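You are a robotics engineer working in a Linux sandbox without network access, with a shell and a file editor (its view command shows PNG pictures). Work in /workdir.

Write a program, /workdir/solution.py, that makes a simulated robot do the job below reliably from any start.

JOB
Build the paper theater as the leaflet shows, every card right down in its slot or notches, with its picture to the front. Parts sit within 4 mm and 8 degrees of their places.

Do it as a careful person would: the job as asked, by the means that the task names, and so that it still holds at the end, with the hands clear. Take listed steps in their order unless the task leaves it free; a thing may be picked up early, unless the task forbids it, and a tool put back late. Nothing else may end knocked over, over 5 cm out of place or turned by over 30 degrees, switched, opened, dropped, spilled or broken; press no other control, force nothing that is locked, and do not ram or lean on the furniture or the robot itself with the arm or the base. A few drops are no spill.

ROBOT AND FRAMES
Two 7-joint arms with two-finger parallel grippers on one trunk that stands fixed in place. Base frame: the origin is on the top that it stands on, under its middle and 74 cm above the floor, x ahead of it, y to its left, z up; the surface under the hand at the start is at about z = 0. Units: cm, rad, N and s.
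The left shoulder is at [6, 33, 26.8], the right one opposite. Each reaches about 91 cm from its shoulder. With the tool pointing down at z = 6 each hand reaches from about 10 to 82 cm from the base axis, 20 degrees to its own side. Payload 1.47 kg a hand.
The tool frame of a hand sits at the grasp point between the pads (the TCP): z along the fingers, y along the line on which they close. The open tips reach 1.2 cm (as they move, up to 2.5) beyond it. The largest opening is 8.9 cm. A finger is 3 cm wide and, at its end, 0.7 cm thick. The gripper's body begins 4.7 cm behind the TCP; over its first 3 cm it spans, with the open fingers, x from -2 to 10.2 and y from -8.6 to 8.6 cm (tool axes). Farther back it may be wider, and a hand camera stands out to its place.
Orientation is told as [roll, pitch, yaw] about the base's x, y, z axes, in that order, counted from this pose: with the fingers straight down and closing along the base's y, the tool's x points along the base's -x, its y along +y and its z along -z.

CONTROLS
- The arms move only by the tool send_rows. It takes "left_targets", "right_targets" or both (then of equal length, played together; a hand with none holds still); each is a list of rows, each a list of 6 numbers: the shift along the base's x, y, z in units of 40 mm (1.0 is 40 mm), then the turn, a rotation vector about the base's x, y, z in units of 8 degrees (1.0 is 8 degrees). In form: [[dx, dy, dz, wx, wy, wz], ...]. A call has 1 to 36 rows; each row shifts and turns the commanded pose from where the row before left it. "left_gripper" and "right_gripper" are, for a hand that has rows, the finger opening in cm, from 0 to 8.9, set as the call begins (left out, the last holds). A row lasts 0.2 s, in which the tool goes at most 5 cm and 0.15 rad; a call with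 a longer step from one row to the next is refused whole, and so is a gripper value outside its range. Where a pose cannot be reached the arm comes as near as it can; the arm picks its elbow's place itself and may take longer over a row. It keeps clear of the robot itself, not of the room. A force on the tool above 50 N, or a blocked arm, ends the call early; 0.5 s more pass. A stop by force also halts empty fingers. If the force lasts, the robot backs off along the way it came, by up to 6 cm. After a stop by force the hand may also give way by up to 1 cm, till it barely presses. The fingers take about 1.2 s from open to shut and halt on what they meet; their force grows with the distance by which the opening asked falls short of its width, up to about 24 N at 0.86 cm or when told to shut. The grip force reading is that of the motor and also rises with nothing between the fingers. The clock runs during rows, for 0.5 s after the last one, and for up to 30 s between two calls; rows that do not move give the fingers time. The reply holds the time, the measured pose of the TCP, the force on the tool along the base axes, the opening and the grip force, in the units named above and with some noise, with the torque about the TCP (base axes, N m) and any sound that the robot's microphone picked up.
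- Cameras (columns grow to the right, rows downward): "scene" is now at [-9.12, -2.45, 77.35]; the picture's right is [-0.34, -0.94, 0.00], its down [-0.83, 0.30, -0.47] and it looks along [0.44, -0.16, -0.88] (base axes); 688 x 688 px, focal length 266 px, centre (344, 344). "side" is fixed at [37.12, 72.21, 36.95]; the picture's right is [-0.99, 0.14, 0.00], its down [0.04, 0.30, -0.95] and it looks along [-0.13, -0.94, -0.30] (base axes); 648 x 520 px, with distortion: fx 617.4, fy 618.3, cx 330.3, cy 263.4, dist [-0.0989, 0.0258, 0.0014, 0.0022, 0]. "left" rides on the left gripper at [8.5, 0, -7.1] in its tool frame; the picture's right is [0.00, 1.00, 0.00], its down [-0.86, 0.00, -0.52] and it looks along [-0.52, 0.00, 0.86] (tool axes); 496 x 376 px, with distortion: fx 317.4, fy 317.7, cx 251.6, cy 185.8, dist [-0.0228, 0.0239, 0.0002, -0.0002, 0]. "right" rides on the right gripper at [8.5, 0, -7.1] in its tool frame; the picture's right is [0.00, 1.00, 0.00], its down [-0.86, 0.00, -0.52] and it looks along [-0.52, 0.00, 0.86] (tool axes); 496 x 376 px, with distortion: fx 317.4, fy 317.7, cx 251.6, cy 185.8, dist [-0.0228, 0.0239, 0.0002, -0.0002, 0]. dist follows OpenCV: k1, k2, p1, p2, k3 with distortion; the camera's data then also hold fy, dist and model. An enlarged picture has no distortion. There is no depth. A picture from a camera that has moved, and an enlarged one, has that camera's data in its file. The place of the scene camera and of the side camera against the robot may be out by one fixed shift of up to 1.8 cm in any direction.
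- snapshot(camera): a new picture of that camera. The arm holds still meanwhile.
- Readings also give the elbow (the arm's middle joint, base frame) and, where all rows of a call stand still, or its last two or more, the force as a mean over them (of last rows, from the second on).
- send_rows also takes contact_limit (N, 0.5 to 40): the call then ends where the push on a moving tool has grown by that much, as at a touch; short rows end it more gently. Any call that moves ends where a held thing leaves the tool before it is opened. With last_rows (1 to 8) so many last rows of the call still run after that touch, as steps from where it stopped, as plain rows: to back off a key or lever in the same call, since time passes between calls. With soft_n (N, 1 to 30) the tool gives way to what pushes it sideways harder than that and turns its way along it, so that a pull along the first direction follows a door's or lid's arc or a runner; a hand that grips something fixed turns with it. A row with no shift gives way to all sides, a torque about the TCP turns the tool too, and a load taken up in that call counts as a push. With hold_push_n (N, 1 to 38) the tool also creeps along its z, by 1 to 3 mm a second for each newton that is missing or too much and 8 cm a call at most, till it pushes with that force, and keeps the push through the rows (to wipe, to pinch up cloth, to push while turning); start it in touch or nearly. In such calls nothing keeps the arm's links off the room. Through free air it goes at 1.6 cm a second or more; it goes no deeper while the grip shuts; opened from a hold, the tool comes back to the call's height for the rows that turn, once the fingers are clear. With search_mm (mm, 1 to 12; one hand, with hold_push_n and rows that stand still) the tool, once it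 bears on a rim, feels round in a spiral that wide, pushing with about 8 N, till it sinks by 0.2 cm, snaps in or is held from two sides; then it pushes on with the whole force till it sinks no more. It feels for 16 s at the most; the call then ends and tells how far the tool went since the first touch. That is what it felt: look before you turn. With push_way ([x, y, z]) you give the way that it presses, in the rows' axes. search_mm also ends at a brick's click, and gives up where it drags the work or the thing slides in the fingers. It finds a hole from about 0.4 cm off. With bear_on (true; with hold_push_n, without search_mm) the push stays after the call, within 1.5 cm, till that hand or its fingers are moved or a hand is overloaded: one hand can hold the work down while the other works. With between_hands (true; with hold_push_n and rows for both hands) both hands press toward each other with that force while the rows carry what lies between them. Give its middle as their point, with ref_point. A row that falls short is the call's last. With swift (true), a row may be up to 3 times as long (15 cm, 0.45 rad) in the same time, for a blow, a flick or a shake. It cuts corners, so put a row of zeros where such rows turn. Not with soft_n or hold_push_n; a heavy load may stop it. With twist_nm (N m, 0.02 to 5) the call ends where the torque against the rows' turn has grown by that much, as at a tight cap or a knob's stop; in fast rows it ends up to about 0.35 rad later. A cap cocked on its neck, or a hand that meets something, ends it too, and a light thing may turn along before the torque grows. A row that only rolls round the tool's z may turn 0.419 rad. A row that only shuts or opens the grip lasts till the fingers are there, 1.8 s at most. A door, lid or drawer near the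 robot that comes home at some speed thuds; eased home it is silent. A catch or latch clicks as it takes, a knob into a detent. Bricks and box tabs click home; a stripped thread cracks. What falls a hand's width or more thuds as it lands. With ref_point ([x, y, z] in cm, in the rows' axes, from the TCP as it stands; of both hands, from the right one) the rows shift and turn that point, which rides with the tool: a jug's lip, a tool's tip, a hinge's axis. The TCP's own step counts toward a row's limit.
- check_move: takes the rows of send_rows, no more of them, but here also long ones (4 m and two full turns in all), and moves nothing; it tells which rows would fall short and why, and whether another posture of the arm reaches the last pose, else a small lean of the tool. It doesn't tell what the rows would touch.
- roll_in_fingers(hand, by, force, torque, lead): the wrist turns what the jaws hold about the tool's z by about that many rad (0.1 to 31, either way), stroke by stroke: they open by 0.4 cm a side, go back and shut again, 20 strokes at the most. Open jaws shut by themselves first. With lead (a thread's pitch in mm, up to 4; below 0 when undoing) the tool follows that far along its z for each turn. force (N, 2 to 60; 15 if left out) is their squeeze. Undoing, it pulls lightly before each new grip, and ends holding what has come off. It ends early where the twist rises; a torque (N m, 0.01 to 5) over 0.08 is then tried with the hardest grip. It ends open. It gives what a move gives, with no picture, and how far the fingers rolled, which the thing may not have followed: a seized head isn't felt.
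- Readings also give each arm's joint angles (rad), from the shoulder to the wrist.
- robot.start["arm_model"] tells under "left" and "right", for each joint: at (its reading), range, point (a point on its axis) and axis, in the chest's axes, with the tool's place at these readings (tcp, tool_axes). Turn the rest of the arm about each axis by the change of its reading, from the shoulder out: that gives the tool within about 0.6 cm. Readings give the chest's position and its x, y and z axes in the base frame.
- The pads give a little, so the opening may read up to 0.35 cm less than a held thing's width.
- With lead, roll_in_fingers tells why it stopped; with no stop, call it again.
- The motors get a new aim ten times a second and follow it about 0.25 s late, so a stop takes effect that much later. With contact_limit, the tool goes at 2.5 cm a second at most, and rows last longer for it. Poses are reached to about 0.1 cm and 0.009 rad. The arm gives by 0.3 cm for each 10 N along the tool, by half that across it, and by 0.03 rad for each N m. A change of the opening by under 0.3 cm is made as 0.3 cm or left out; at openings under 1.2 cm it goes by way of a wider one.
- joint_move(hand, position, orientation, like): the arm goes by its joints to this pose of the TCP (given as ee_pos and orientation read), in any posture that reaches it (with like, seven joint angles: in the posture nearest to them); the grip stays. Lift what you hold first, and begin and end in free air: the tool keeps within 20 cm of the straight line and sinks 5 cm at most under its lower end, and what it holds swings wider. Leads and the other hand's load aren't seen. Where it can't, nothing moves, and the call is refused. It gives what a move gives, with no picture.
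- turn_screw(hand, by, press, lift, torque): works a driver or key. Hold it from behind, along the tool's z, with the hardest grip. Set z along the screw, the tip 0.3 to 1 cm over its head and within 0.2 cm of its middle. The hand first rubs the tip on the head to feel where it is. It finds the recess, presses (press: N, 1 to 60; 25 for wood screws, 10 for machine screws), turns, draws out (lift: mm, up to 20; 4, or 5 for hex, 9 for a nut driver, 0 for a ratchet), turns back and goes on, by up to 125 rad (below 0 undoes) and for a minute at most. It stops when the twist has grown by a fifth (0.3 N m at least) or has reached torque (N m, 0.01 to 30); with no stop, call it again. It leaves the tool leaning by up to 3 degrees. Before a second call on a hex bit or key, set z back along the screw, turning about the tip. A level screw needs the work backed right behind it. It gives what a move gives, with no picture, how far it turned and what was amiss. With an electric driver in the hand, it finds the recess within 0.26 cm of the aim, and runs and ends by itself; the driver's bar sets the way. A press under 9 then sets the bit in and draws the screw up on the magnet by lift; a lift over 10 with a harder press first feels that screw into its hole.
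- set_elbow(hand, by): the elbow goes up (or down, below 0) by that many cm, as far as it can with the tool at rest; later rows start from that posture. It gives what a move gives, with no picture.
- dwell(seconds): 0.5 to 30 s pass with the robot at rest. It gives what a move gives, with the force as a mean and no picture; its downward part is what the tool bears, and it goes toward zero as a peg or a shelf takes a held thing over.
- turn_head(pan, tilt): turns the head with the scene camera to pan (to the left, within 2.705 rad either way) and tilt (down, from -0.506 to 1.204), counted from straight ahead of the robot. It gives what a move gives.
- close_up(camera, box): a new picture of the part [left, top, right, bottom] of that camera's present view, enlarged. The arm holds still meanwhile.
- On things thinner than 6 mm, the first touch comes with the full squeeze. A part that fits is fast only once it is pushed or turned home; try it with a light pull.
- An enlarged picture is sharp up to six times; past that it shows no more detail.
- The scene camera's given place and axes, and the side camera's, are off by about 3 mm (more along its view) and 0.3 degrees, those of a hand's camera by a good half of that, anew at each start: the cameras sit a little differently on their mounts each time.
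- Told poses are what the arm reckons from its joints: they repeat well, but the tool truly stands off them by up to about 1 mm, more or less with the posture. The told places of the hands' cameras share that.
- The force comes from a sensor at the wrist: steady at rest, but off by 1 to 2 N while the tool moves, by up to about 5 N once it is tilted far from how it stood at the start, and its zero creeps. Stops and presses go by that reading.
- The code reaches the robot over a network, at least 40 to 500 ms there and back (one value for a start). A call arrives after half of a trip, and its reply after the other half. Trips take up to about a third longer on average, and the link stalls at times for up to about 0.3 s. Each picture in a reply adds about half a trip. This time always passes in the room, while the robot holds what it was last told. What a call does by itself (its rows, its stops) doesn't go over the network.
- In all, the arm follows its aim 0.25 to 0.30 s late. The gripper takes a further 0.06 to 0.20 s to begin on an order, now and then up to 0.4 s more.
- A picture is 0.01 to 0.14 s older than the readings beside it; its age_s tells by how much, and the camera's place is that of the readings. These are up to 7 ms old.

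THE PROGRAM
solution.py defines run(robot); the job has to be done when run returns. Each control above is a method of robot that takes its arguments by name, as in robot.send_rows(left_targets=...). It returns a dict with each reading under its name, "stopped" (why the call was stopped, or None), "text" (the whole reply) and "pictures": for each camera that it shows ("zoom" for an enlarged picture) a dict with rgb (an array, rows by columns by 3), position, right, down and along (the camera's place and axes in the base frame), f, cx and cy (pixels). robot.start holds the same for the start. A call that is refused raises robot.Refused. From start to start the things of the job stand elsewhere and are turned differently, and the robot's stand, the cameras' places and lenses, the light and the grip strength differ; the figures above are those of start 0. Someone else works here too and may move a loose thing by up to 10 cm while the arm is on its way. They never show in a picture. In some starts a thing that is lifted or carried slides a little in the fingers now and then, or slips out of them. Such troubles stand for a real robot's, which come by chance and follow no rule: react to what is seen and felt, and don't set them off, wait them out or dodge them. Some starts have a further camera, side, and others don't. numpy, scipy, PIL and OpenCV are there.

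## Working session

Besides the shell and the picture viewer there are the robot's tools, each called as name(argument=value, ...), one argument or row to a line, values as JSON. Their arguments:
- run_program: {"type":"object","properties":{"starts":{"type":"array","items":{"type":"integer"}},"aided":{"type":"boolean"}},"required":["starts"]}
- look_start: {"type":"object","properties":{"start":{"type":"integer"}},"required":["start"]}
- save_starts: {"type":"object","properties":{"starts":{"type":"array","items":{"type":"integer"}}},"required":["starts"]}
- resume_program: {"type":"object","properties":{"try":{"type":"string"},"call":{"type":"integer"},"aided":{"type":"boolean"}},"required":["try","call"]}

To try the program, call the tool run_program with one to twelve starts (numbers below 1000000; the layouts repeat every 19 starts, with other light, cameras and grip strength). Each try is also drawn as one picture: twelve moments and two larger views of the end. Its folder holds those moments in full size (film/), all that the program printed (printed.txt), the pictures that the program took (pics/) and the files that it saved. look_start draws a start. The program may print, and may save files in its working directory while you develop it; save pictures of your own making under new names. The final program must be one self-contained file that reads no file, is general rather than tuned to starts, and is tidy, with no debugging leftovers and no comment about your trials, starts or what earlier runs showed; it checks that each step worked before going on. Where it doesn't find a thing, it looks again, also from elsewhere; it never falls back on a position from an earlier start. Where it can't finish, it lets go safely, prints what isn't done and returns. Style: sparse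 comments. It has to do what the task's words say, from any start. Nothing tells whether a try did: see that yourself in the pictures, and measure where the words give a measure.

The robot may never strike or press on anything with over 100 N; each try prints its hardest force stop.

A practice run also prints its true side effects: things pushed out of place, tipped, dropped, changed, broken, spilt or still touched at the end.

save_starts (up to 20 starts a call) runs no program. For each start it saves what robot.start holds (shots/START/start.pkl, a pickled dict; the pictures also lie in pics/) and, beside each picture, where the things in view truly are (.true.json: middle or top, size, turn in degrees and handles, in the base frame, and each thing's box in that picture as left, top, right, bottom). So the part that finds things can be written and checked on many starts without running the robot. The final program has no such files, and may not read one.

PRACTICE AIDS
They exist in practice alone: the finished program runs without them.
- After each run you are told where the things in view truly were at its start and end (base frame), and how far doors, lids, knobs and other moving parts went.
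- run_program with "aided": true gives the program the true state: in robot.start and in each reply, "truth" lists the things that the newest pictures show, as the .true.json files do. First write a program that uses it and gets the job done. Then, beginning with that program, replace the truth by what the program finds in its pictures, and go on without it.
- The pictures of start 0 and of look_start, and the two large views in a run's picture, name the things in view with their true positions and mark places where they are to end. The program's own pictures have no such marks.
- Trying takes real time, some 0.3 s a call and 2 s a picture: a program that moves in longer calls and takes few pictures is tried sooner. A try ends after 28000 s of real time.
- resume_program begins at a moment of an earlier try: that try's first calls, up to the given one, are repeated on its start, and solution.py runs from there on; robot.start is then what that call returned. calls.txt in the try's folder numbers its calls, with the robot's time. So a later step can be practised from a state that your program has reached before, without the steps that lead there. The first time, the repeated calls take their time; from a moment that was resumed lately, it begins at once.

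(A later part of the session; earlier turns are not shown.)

View /tmp/m.png

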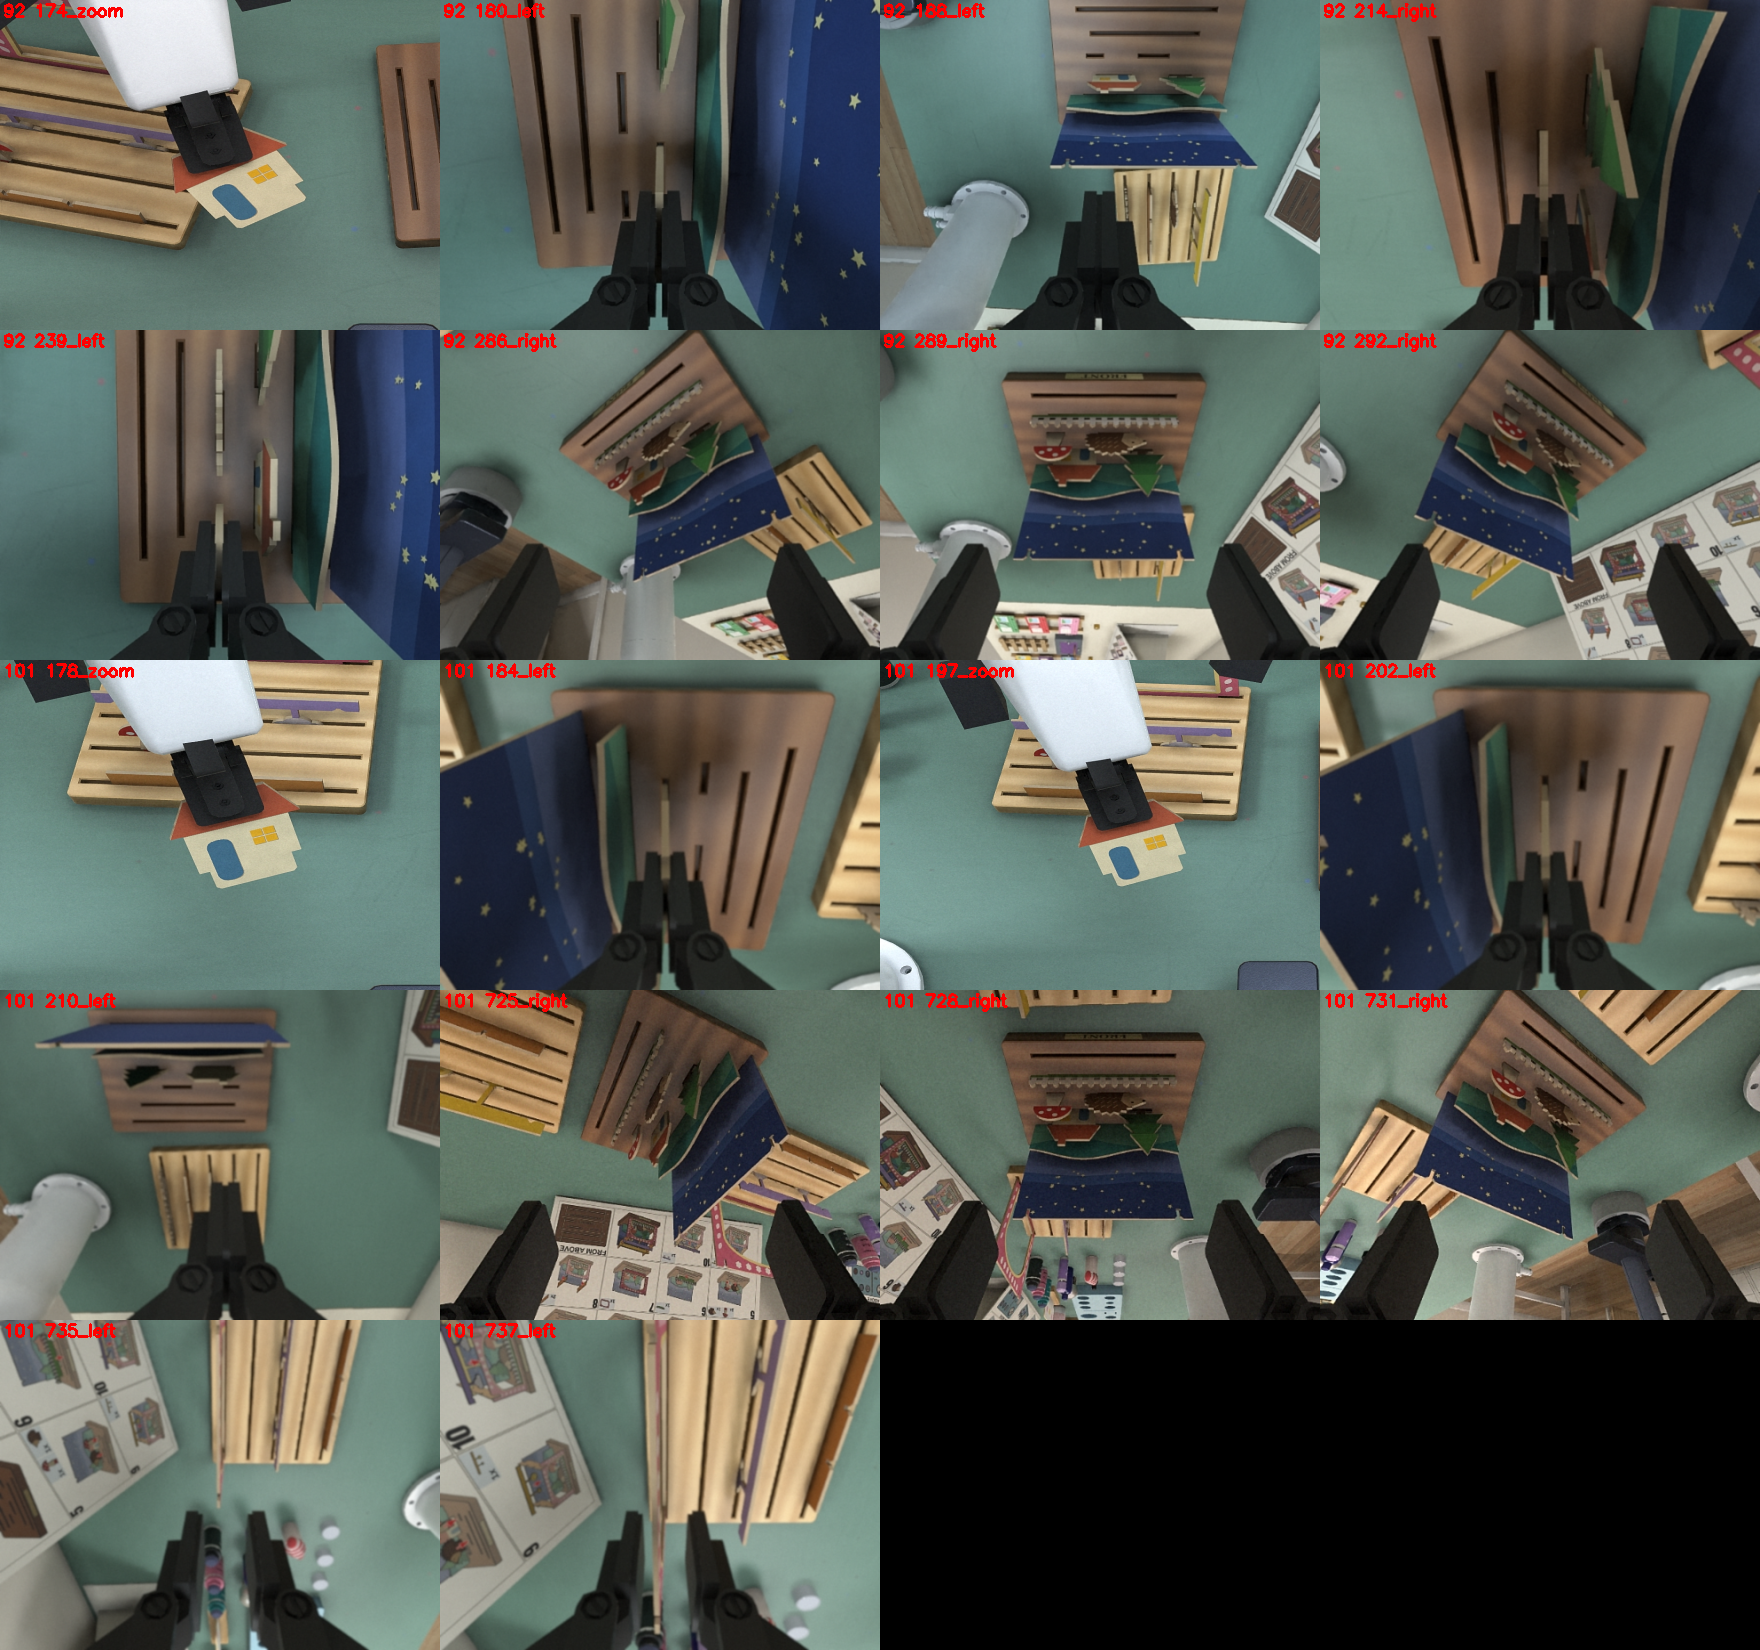

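```bash
cd /workdir; ls; ls src dev bak runs | head -150; wc -l src/* solution.py
```

```text
bak
dev
keep
pics
runs
shots
solution.py
src
start0
bak:
src_v10
src_v11
src_v12
src_v13
src_v3
src_v4
src_v5
src_v6
src_v7
src_v8
src_v9

dev:
an.py
brief.sh
cards.pkl
cards_rect.py
cards_rect2.py
chk46.py
ds.py
ed.py
feedstat.py
keep.py
kin0.py
kin1.py
layouts.py
lib0.py
mk.py
mont.py
p1.py
p2.py
p3.py
r_find.sh
ref.pkl
rl.py
seq.py
sl.sh
slots.py
t_band.py
t_bias.py
t_cmd.py
t_edge.py
t_face.py
t_fg.py
t_find.py
t_fing.py
t_fing0.py
t_fing2.py
t_glob.py
t_hb.py
t_head.py
t_held.py
t_insp.py
t_insp2.py
t_jm.py
t_plan.py
t_reach.py
t_reach2.py
t_ref.py
t_res.py
t_rim.py
t_route.py
t_salv.py
t_search.py
t_see.py
t_show.py
t_show2.py
t_verd.py
t_wedge.py
tr.sh
track.py
v_look.py
v_show.py
wrap.py
x_data.py
x_drop.py
x_fric.py
x_fric2.py
x_insp.py
x_jm.py
x_jm2.py
x_lift.py
x_pics.py
x_probe.py
x_shove.py
x_soft.py
x_step.py

runs:
002_start8
003_start8
004_start11
005_start11
006_start11
007_start11
008_start11
009_start0
009_start3
009_start4
009_start5
010_start4
011_start5
012_start4
013_start3
013_start4
013_start5
013_start8
014_start11
014_start3
014_start4
014_start8
015_start11
016_start11
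017_start13
017_start18
017_start3
017_start4
017_start6
017_start8
018_start20
018_start21
018_start24
018_start26
018_start27
018_start28
018_start29
018_start31
019_start45
020_start13
020_start6
021_start13
022_start13
023_start6
024_start6
025_start6
026_start13
026_start18
026_start6
027_start6
028_start6
029_start0
029_start3
029_start4
029_start45
029_start5
029_start8
030_start0
030_start3
030_start5
   318 src/a_kit.py
   349 src/b_arm.py
   377 src/c_vision.py
   288 src/c_vision2.py
   366 src/c_vision3.py
   123 src/d_rig.py
   677 src/e_job.py
  2498 solution.py
  4996 total
```

```bash
cd /workdir; cat src/e_job.py
```

```text
# ---------------------------------------------------------------- getting about

class Mover:
    """Moves the arms, one at a time, and keeps track of the card that one of them carries."""

    def __init__(self, robot):
        self.rig = Rig(robot)
        self.base, self.holders, self.cards = make_kit()
        self.boards = [self.base, *self.holders]
        self.planner = Planner(robot.start, self.base, self.cards)
        self.hand, self.card, self.hold = None, None, None
        self.trail = []

    def load(self, hand):
        """Points of the card that a hand carries, in its tool frame."""
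        if self.card is not None and hand == self.hand:
            return apply(self.hold, self.card.points[::5])
        return None

    def note_place(self, card, pose):
        self.trail = [apply(pose, card.centre) * (1, 1, 0), *self.trail[:1]]

    def check_grip(self):
        self.note_place(self.card, self.rig.tool(self.hand) @ self.hold)
        if self.rig.opening(self.hand) < 0.12:
            self.card.berth, self.card = None, None
            raise Trouble("the card has slipped out of the fingers")

    def clear_upward(self, hand):
        """Lifts a hand, and what it holds, above the cards."""
        lowest = self.planner.gaps(hand, self.rig.joints(hand)[None], self.load(hand))[2][0]
        if lowest < CRUISE - 2:
            self.rig.rise(hand, CRUISE - lowest)

    def swing(self, hand, posture, halvings=2):
        """Goes by the joints; a refused move is halved, and in the end gone in a straight line."""
        pose = self.planner.arms[hand].tool_poses(posture[None])[0]
        try:
            return self.rig.swing(hand, pose, posture)
        except Trouble:
            if not halvings:
                return self.rig.line(hand, [pose])
            return all(self.swing(hand, q, halvings - 1) for q in ((self.rig.joints(hand) + posture) / 2, posture))

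    def travel(self, hand, posture):
        if np.abs(self.rig.joints(hand) - posture).max() < 0.03:
            return
        self.clear_upward(hand)
        load = self.load(hand)
        carried = knuckles(self.rig.opening(hand)) if load is None else load
        for q in self.planner.route(hand, self.rig.joints(hand), posture, carried):
            arrived = self.swing(hand, q)
            if load is not None:
                self.check_grip()
            if not (arrived or self.rig.felt_a_drop() and self.swing(hand, q)):
                raise OutOfReach(f"the {hand} arm was stopped on its way")

    def park(self, *hands):
        for hand in hands:
            if np.abs(self.rig.joints(hand) - PARKED).max() > 0.3:
                self.travel(hand, PARKED)

    def go(self, hand, station):
        self.park(other_hand(hand))
        self.travel(hand, station.posture)

    def descend(self, hand, pose, plumb=0.4):
        """Goes down to a pose in free air; after a plumb stretch the arm's error is steady and can be allowed for."""
        for _ in range(2):
            if self.rig.line(hand, [shift(z=plumb) @ pose, pose], 0.5, 5, rest=1):
                self.rig.aim[hand] = self.rig.tool(hand)
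                return
            self.rig.rise(hand, 0.5)
        raise Trouble("the hand met something on its way down")


# ---------------------------------------------------------------- looking

TABLE = ((30, -5), (24, 58))
BALL = 1.15 * np.vstack([np.eye(3), -np.eye(3), corners((-0.58, 0.58) * 3)])
PALE_FACED = ("fence",)
# Bearings from which to look for a fallen card, and how sure of its pose one must be to stop after them.
HUNT_ROUNDS = (((90, 270), 1.3), ((0, 180), 1.05), ((45, 135, 270), 0.9), ((90, 225, 315), 0.75))


class Surveyor(Mover):
    """Finds the boards, the cameras' errors and fallen cards."""

    def __init__(self, robot):
        super().__init__(robot)
        self.mount_error = {hand: np.eye(4) for hand in HANDS}
        self.head_error = {hand: np.eye(4) for hand in HANDS}
        self.overview = None

    def standing(self):
        return [card for card in self.cards if card.berth]

    def cards_on(self, board):
        return [(card, card.berth.local) for card in self.standing() if card.berth.board is board]

    def own_view(self, hand):
        """A hand camera's picture, without what the fingers and their card hide."""
        view, tool = self.rig.snapshot(hand), self.rig.tool(hand)
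        view.pose = view.pose @ self.mount_error[hand]
        solids = hand_solids(tool, self.rig.opening(hand), 14)
        if self.load(hand) is not None:
            solids += card_solids(self.card, tool @ self.hold, lean=0)
        return view.behind(solids)

    def head_view(self, points, hand):
        """An enlarged picture from the head, placed as a hand's readings have it."""
        view = self.rig.close_up(apply(inverse(self.head_error[hand]), points))
        view.pose = self.head_error[hand] @ view.pose
        return view

    def table_view(self, points):
        """A picture from the head without what the arms hide."""
        spheres = np.vstack([arm.spheres(self.rig.joints(hand)[None])[0] for hand, arm in self.planner.arms.items()])
        return self.head_view(points, HANDS[0]).behind([centre + radius * BALL for *centre, radius in spheres])

    def search(self, view, board):
        """Looks for a board in a picture: anywhere at first, later round its last place."""
        last, cards = board.pose, self.cards_on(board)
        guesses = list(board_guesses(view, board, *(TABLE if last is None else (last[:2, 3], (13, 13))), 3))
        fits = []
        for guess in guesses + ([] if last is None else [last]):
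            for _ in range(3):
                guess = guess @ turn(z=np.pi)
                if last is not None and abs(wrap(yaw_of(guess) - yaw_of(last))) > 1.2:
                    continue
                fit = fit_board(view, board, guess, cards, 2)
                guess = levelled(fit.pose) if fit.quality > 0.65 else guess
                is_good = fit.quality > 0.65 + 8 / (fit.count + 1)
                if is_good and (last is not None or self.is_known_by_its_cards(view, fit, cards)):
                    fits.append(fit)
        if fits:
            ranks = [fit.quality + fit.count / 500 - 0.4 * is_a_slot_off(view, board, fit.pose, cards) for fit in fits]
            board.pose, board.just_found = levelled(fits[np.argmax(ranks)].pose), True
        return bool(fits)

    @staticmethod
    def is_known_by_its_cards(view, fit, cards):
        if not cards:
            return fit.quality > 0.8 and fit.count > 70
        card, local = max(cards, key=lambda item: item[0].height)
        share, in_sight = max(tint_share(view, card, fit.pose @ local @ turn(x=lean)) for lean in (-0.06, 0, 0.06))
        return share > 0.35 and in_sight > 0.6

    def lookouts(self, near):
        """Pictures of the table, from the head and then from the hands."""
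        for x, y in near:
            yield self.table_view(corners((x - 24, x + 24, y - 30, y + 30, 0, 2)))
        for x, y in near:
            for hand in sorted(HANDS, key=lambda hand: -y * self.planner.arms[hand].side):
                poses = [shift(x, y, 36) @ turn(z=deg(yaw)) @ shift(-12) @ TOOL_DOWN for yaw in (0, 60, -60, 180)]
                try:
                    self.go(hand, self.planner.best_station(hand, poses))
                except OutOfReach:
                    continue
                if self.load(hand) is None:
                    self.rig.fingers(hand, WIDE_OPEN)
                yield self.own_view(hand)

    def find(self, *boards):
        self.park(*HANDS)
        near = [board.pose[:2, 3] for board in boards if board.pose is not None]
        missing = list(boards)
        for view in self.lookouts(near or [(30, -5), (30, 25), (28, -38)]):
            missing = [board for board in missing if not self.search(view, board)]
            if not missing:
                return
        raise NotFound(f"the {missing[0].name} was not found")

    def find_again(self, board):
        """A board that turns out to have stayed put keeps its pose, even if the next looks at it are poor."""
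        last = board.pose
        self.find(board)
        if are_close(last, board.pose, 0.4, 0.025):
            board.pose, board.vouched_for = last, True

    def check_boards(self):
        """Looks from the head whether the boards still stand where they did."""
        self.park(*HANDS)
        view = self.table_view(np.vstack([apply(board.pose, corners((-11, 11, -9, 9, 0, 0))) for board in self.boards]))
        for board in self.boards:
            if fit_board(view, board, board.pose, self.cards_on(board), 0).quality < 0.55:
                with contextlib.suppress(Trouble):
                    self.find_again(board)

    def look(self, hand, board):
        """Takes a board's pose anew from the hand above it."""
        view, last = self.own_view(hand), board.pose
        for reach in (0, 1.5):
            fit = fit_board(view, board, last, self.cards_on(board), reach)
            if fit.quality > (0.7 if board.just_found or not reach else 0.85) and fit.count > 10:
                board.pose, board.just_found = levelled(fit.pose), False
                return
        if not board.vouched_for:
            raise Moved(board)

    def calibrate_mount(self, hand):
        """Turns the hand above the bare base, which shows how its camera truly sits."""
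        base = self.base
        x, y = base.pose[:2, 3]
        poses = [shift(max(x, 20), y, 22) @ turn(z=yaw) @ TOOL_DOWN for yaw in np.radians([0, 90, 180, 270])]
        posture = self.planner.best_station(hand, poses).posture
        self.park(other_hand(hand))
        self.rig.fingers(hand, WIDE_OPEN)
        views = []
        for roll in (-2.3, -0.77, 0.77, 2.3):
            self.travel(hand, np.r_[posture[:6], roll])
            self.rig.pause(hand)
            views.append(self.own_view(hand))
        for view in views[::-1]:
            fits = [fit_board(view, base, base.pose @ turn(z=yaw), [], 3) for yaw in (0, np.pi)]
            error, fit = camera_fix(views, base, levelled(max(fits, key=lambda fit: fit.quality).pose))
            if fit.quality > 0.8:
                self.mount_error[hand], base.pose = self.mount_error[hand] @ error, fit.pose
                return
        raise Moved(base)

    def base_from_head(self):
        """Where the head camera, as it is told to sit, sees the bare base."""
        self.park(*HANDS)
        view = self.rig.close_up(apply(self.base.pose, corners((-14, 14, -11, 11, 0, 2))))
        fit = fit_board(view, self.base, self.base.pose, [], 3)
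        for _ in range(3):
            fit = refine(view, fit.pose, board_edges(self.base, view.eye(fit.pose)), WOOD, (1, 1, 1, 1e-3, 1e-3, 0.01))
        if fit.quality < 0.7:
            raise Moved(self.base)
        return fit.pose

    def calibrate(self, hand):
        """Ties a hand's camera and the head camera to that hand's readings."""
        before = self.base_from_head()
        self.calibrate_mount(hand)
        after = self.base_from_head()
        if norm(after[:2, 3] - before[:2, 3]) > 0.3 or norm(rotvec(inverse(before) @ after)) > 0.02:
            raise Moved(self.base)
        self.head_error[hand] = self.base.pose @ inverse(after)
        return True

    def sighting(self, view, middle, viewer=None):
        spheres = [MAST_SPHERES]
        for hand, arm in self.planner.arms.items():
            spheres.append(arm.spheres(self.rig.joints(hand)[None])[0, (arm.links < 6) | (hand != viewer)])
        return Sighting(view, self.boards, self.standing(), np.vstack(spheres) + (0, 0, 0, 1.2), middle)

    def survey(self):
        """Takes the view of the whole table, by which other things are later told from a fallen card."""
        self.find(*self.holders)
        self.overview = self.sighting(self.head_view(corners((-10, 55, -55, 50, 0, 0)), HANDS[0]), np.array([25, 0, 0]))
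        return True

    def nearer_hand(self, place):
        return min(HANDS, key=lambda hand: norm(self.planner.arms[hand].points[0] - place))

    def hand_sightings(self, hand, aim, bearings):
        """Sightings of a place along bearings that count from the slots of the nearest board."""
        yaw = yaw_of(min(self.boards, key=lambda board: norm(board.pose[:3, 3] - aim)).pose)
        self.rig.fingers(hand, WIDE_OPEN)
        for bearing in bearings:
            station = self.planner.view_station(hand, aim, yaw + deg(bearing))
            if station.posture is not None:
                with contextlib.suppress(OutOfReach):
                    self.go(hand, station)
                    self.rig.pause(hand)
                    yield self.sighting(self.own_view(hand), aim, hand)

    def astray(self):
        """Looks at the theater from the front; gives the cards that no longer show at their seats."""
        self.check_boards()
        middle = apply(self.base.pose, (0, 0, 5))
        marks = {card: [] for card in self.cards if card.home and card.name not in PALE_FACED}
        for sighting in self.hand_sightings(self.nearer_hand(middle), middle, (50, 90, 130)):
            fit = fit_board(sighting.view, self.base, self.base.pose, self.cards_on(self.base), 0)
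            if fit.quality > 0.65:
                self.base.pose = levelled(fit.pose)
                for card in marks:
                    others = [other for other in self.standing() if other is not card]
                    marks[card] += rim_marks(sighting.view, card, others)
        return [card for card, shows in marks.items() if len(shows) > 12 and np.mean(shows) < 0.78]

    def hunt(self, card, middle, doubted):
        """Looks round a place from ever more sides; gives how sure it is, the card's pose and the sightings."""
        hunt, aim = Hunt(card, middle, self.boards, self.overview), middle
        hand = self.nearer_hand(middle)
        self.park(*HANDS)
        hunt.add(self.sighting(self.head_view(middle + corners((-22, 22, -22, 22, 0, 0)), hand), middle))
        for bearings, wanted in HUNT_ROUNDS:
            for sighting in self.hand_sightings(hand, aim * (1, 1, 0) + (0, 0, 2), bearings):
                hunt.add(sighting)
            pose, rank, lead = hunt.verdict(self.standing(), doubted)
            sureness, centre = rank + min(lead, 0.4), apply(pose, card.centre)
            if sureness > wanted and norm((centre - aim)[:2]) < 10 and len(hunt.sightings) > 1:
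                break
            aim = centre if sureness > 0.7 else middle
        return sureness, pose, hunt.sightings

    def locate(self, card, doubted):
        """Hunts for a card where it was last held, then before that, then all over the table."""
        places = self.trail + [np.array([x, y, 0.0]) for x, y in ((14, 0), (30, 25), (30, -28), (40, 0))]
        self.check_boards()
        results = []
        for middle, wanted in zip(places, np.linspace(1.1, 0.55, len(places))):
            results.append(self.hunt(card, middle, doubted))
            sureness, pose, sightings = max(results, key=lambda result: result[0])
< truncated lines 310-351 >
...y_out[:2])
        self.check_grip()
        self.card.berth = None
        self.clear_upward(self.hand)
        self.check_grip()

    def pick(self, card):
        self.plan = plan = self.planner.plan(card, self.tried.plans)
        hand, berth = plan.hand, card.berth
        self.rig.fingers(hand, pick_opening(card))
        self.go(hand, plan.pick)
        self.look(hand, berth.board)
        self.tried.origin, self.trail = berth, []
        self.note_place(card, berth.pose)
        fingers_in = card.height - apply(inverse(plan.hold), corners(hand_boxes(0)[0]))[:, 2].min()
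        try:
            self.descend(hand, berth.pose @ shift(z=fingers_in + 1) @ inverse(plan.hold))
            self.look(hand, berth.board)
            self.descend(hand, berth.pose @ inverse(plan.hold), fingers_in + 0.6)
            if not self.shut_on(card, hand, plan.hold, pick_opening(card)):
                raise Trouble("the fingers did not close on the card")
        except (Moved, OutOfReach):
            raise
        except Trouble:
            self.tried.plans.append(plan)
            card.berth = None
            raise
        self.lift((0, 0, berth.depth + 0.7))

    def show(self):
        """Holds the card up to the head camera, if need be both ways round, to see how it sits in the fingers."""
        hand, card = self.hand, self.card
        ends = [self.rig.joints(hand)] + ([self.plan.landing.station.posture] if self.plan.landing.berth else [])
        margin = 7 if self.tried.misses % 2 else 3.5
        around = corners((-card.half_width - margin, card.half_width + margin, 0, 0, -margin, card.height + margin))
        stations = self.planner.show_stations(hand, self.load(hand))
        for station in sorted(stations, key=lambda station: norm(station.posture - ends).sum()):
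            self.go(hand, station)
            self.rig.pause(hand)
            self.check_grip()
            tool = self.rig.tool(hand)
            view = self.head_view(apply(tool @ self.hold, around), hand)
            tool = fit_finger(view, tool)
            fit = fit_held(view.behind(hand_solids(tool, 0.3)), card, tool, self.hold)
            if fit.quality > (0.68 if self.tried.misses > 1 else 0.76):
                self.hold = inverse(tool) @ fit.pose
                card.facing_known = True
                return
        raise Trouble("the head camera does not make out the card in the fingers")

    def tool_for(self, pose):
        return pose @ inverse(self.hold)

    def height_above(self, pose):
        """How far the held card is above a pose."""
        return (inverse(pose) @ self.rig.tool(self.hand) @ self.hold)[2, 3]

    def slant(self, berth):
        """How a card leans as it enters: a long foot goes in by one corner, and the slot guides the rest."""
        if not berth.is_slot or self.card.half_foot < 5:
            return np.eye(4)
        corner = math.copysign(self.card.half_foot, apply(inverse(self.hold), (1, 0, 0))[0])
        return shift(corner) @ turn(y=0.4 / corner) @ shift(-corner)

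    def push(self, path, limit, goal, enough):
        """Pushes the card along a path, again after a stop while that gains ground; gives its height above a goal."""
        above = np.inf
        while True:
            through = self.rig.line(self.hand, [self.tool_for(pose) for pose in path], 0.12, limit)
            self.check_grip()
            before, above, path = above, self.height_above(goal), path[-1:]
            if through or not enough < above < before - 0.05:
                return above

    def feed_in(self, berth, goal, early):
        """Pushes the card to a goal; where it lands on a rim, lifts it and tries a little aside."""
        slant, rim = self.slant(berth), berth.depth - early
        inward, entry = (0.1 if early else 0.35) * np.sign(slant[2, 0]), max(rim - 0.55, 0.1)
        felt_rim = rim
        for aside in SLOT_TRIES if berth.is_slot else NOTCH_TRIES:
            aim = goal @ shift(*aside)
            path = [aim @ shift(inward, 0, rim + 0.6) @ slant, aim @ shift(z=0 if early else -0.3)]
            if any(aside):
                self.descend(self.hand, shift(z=0.2) @ self.tool_for(path[0]), 0.3)
            if inward:
                corner = self.push([path[0], aim @ shift(inward, 0, entry) @ slant], 3.5, goal @ slant, entry + 0.15)
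                path[:1] = aim @ shift(z=entry) @ slant, aim @ shift(z=max(rim - 0.9, 0))
            if not inward or corner < rim - 0.2:
                above = self.push(path, 8, goal, 0.15 if early else 0.25)
                if above < min(0.7, felt_rim - 0.25):
                    return above
                felt_rim = np.clip(above, felt_rim, rim + 0.12)
            above = self.height_above(goal)
            self.rig.rise(self.hand, max(rim + 1.1 + slant[2, 3] - above, 0.5), 0.5)
            if above > rim + slant[2, 3] + 0.45:
                raise Trouble("the card has slid in the fingers")
        raise Trouble("the card does not go in")

    def place(self, landing):
        hand, card, berth, release = self.hand, self.card, landing.berth, landing.release
        self.go(hand, landing.station)
        self.rig.pause(hand)
        self.check_grip()
        self.look(hand, berth.board)
        early = release[2, 3]
        self.descend(hand, self.tool_for(berth.pose @ release @ shift(z=berth.depth - early + 1.2) @ self.slant(berth)))
        self.look(hand, berth.board)
        above = early + self.feed_in(berth, berth.pose @ release, early)
        self.rig.fingers(hand, RELEASE_OPENING)
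        pushed_squarely = abs(inverse(self.hold)[0, 3]) < 5
        card.berth, card.home, self.card = berth, berth in card.seats and abs(above) < 0.25 and pushed_squarely, None
        self.rig.rise(hand, 3, 0.6)
        self.clear_upward(hand)

    def press_home(self, card):
        """Presses on a card's top with shut fingertips, and feels whether it is right down."""
        hand, hold, station = self.planner.press_plan(card, {hand: self.rig.joints(hand) for hand in HANDS})
        self.rig.fingers(hand, 0)
        self.go(hand, station)
        self.look(hand, self.base)
        self.tried.presses += 1
        touching = card.berth.pose @ inverse(hold)
        self.rig.line(hand, [shift(z=card.berth.depth + 0.6) @ touching], 0.5, 5, rest=1)
        for force in (4, 10):
            self.rig.line(hand, [shift(z=-0.6) @ touching], 0.12, force)
            above = self.rig.tool(hand)[2, 3] - touching[2, 3]
            if above < 0.2:
                break
        self.rig.rise(hand, 2, 0.6)
        self.clear_upward(hand)
        if abs(above) > SEATED:
            self.note_place(card, card.berth.pose)
            card.berth = None
            raise Trouble("the card is not right down in its place")
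        card.home = True
        return above

    def lay_down(self):
        """Lays the held card flat on the table."""
        hand, terrain = self.hand, Terrain(self.boards, self.standing(), [self.overview])
        station = laying_station(self.planner, terrain, self.card, hand, self.hold)
        self.go(hand, station)
        self.rig.line(hand, [station.low], 0.5, 4)
        self.check_grip()
        self.rig.fingers(hand, 3)
        self.card = None
        self.rig.line(hand, [self.rig.aim[hand] @ shift(z=-7)], 1)
        self.clear_upward(hand)

    def put_down(self, card):
        """Sets the held card in its seat; if it does not go in as it is held, in a holder, or else on the table."""
        seats = card.seats if self.tried.misses < 2 else []
        rests = card.rests if self.tried.misses < 4 else []
        landing = self.planner.landing(card, self.hand, self.hold, seats, rests)
        if landing.berth is not self.plan.landing.berth:
            self.tried.plans.append(self.plan)
        if landing.berth:
            self.place(landing)
        else:
            self.lay_down()

    def berth_at(self, card, pose):
        """The seat or the holder's slot in which a card stands upright at this pose, if any."""
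        for seat in card.seats:
            if card.mismatch(pose, seat.pose) < (1.2 if self.tried.presses < 2 else 0.35) and self.tried.presses < 4:
                return seat
        origin = self.tried.origin
        for holder in self.holders:
            local = inverse(holder.pose) @ pose
            for _, v, _ in holder.slots:
                places = [shift(local[0, 3], v, 0.5) @ turn(z=yaw) for yaw in (0, np.pi)]
                for place in sorted(places, key=lambda place: place[0, 0] * -origin.local[0, 0]):
                    if card.mismatch(local, place) < 0.4 + 0.04 * card.height:
                        return Berth(holder, place, origin.depth)
        return None

    def seize(self, card, grasp, way_out):
        """Moves the open fingers over the edge of a fallen card, and lifts it."""
        self.plan = plan = grasp.plan
        hand = plan.hand
        self.tried.tools.append((hand, grasp.tool))
        self.rig.fingers(hand, grasp.opening)
        self.go(hand, plan.pick)
        self.descend(hand, plan.pick.low)
        if not self.rig.line(hand, [grasp.tool], 0.3, 4):
            self.rig.aim[hand] = self.rig.tool(hand)
            self.rig.line(hand, [self.rig.aim[hand] @ shift(z=-0.12)])
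        short = (inverse(self.rig.tool(hand)) @ grasp.tool)[2, 3]
        if not self.shut_on(card, hand, shift(z=short) @ plan.hold, grasp.opening):
            self.rig.line(hand, [plan.pick.low], 0.5)
            raise Trouble("the fingers did not close on the fallen card")
        self.lift(way_out)

    def drag(self, slide):
        """Slides a lying card along with the fingertips; gives the motion that they made."""
        hand, first = slide.hand, slide.tools[0]
        self.tried.tools.append((hand, first))
        self.rig.fingers(hand, 0)
        self.go(hand, slide.station)
        self.descend(hand, shift(z=2) @ first)
        if not self.rig.line(hand, [shift(z=-1.5) @ first], 0.2, 6):
            self.rig.wipe(hand, slide.tools, slide.bears_down)
        motion = self.rig.tool(hand) @ inverse(first)
        self.rig.rise(hand, 2, 0.5)
        self.clear_upward(hand)
        return motion

    def recover(self, card):
        """Finds a lost card, and takes it up or gets it to where it can be taken."""
        pose, sightings = self.locate(card, self.tried.poses)
        self.tried.poses.append(pose)
        self.trail = []
        self.note_place(card, pose)
        card.berth = self.berth_at(card, pose)
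        if card.berth:
            card.facing_known &= card.berth in card.seats or are_close(card.berth.pose, self.tried.origin.pose, 3, 0.1)
            return
        card.facing_known = False
        terrain = Terrain(self.boards, self.standing(), [self.overview, *sightings], apply(pose, card.fine))
        salvage = Salvage(self.planner, card, pose, terrain, self.tried.tools)
        grasp = salvage.grasp()
        is_easy = grasp.plan and grasp.plan.landing.berth and grasp.cost - grasp.plan.landing.cost < 11
        slide = None if is_easy else salvage.slide()
        if slide:
            self.note_place(card, self.drag(slide) @ pose)
        elif grasp.plan:
            self.seize(card, grasp, salvage.way_out(grasp.tool))
        else:
            self.tried.dead_ends += 1
            raise (Trouble if self.tried.dead_ends < 6 else GivenUp)(f"no hand gets at the fallen {card.name}")

    def advance(self, card):
        """Takes a card a stage nearer home from wherever it has got to; tells whether it is there."""
        if self.card is None and card.berth is None:
            self.recover(card)
        elif self.card is None and card.berth in card.seats:
            self.press_home(card)
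        else:
            try:
                if self.card is None:
                    self.pick(card)
                if self.tried.misses < 5:
                    self.show()
                self.put_down(card)
            except Moved:
                raise
            except Trouble as trouble:
                self.tried.misses += 1
                if isinstance(trouble, OutOfReach):
                    self.tried.plans.append(self.plan)
                raise
        return card.home

    def persist(self, step, *arguments):
        """Repeats a step until it tells that it is through."""
        last, moved, vain_searches = "it took too many attempts", None, 0
        for _ in range(ATTEMPTS):
            try:
                for board in self.boards:
                    board.vouched_for = False
                if moved:
                    self.find_again(moved)
                    moved = None
                if step(*arguments):
                    return
            except Moved as trouble:
                moved = trouble.board
            except Trouble as trouble:
                last = str(trouble)
                vain_searches += isinstance(trouble, NotFound)
                if vain_searches > 4:
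                    break
        raise GivenUp(last)

    def prepare(self):
        self.park(*HANDS)
        self.rig.face_the_table()
        self.find(*self.boards)
        for hand in HANDS:
            self.persist(self.calibrate, hand)
        self.persist(self.survey)

    def put_right(self):
        """Presses home what has been jolted out of its seat; if that does not help, it counts as fallen."""
        for presses in (0, 2):
            astray = self.astray()
            if not astray:
                return
            for card in astray:
                self.tried, self.trail = Record(card, presses), []
                self.note_place(card, card.berth.pose)
                card.home, card.berth = False, None if presses else card.berth
                try:
                    self.persist(self.advance, card)
                except GivenUp:
                    if self.card is not None:
                        raise

    def build(self):
        self.prepare()
        for card in self.cards:
            self.tried = Record(card)
            self.persist(self.advance, card)
            if self.tried.poses or card.name in INSPECTED_AFTER:
                with contextlib.suppress(Trouble):
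                    self.put_right()
        if not all(card.home for card in self.cards):
            raise GivenUp("a card has left its place and could not be put back")

    def withdraw(self):
        """Lays down any card that is still held, and takes the hands away."""
        if self.card is not None:
            with contextlib.suppress(Trouble):
                self.lay_down()
        for hand in HANDS:
            with contextlib.suppress(Trouble):
                self.park(hand)


def run(robot):
    builder = Builder(robot)
    try:
        builder.build()
    except (Trouble, GivenUp) as trouble:
        missing = ", ".join(card.name for card in builder.cards if not card.home)
        print(f"Not finished, because {trouble}. Not in place: {missing}.")
    builder.withdraw()
```

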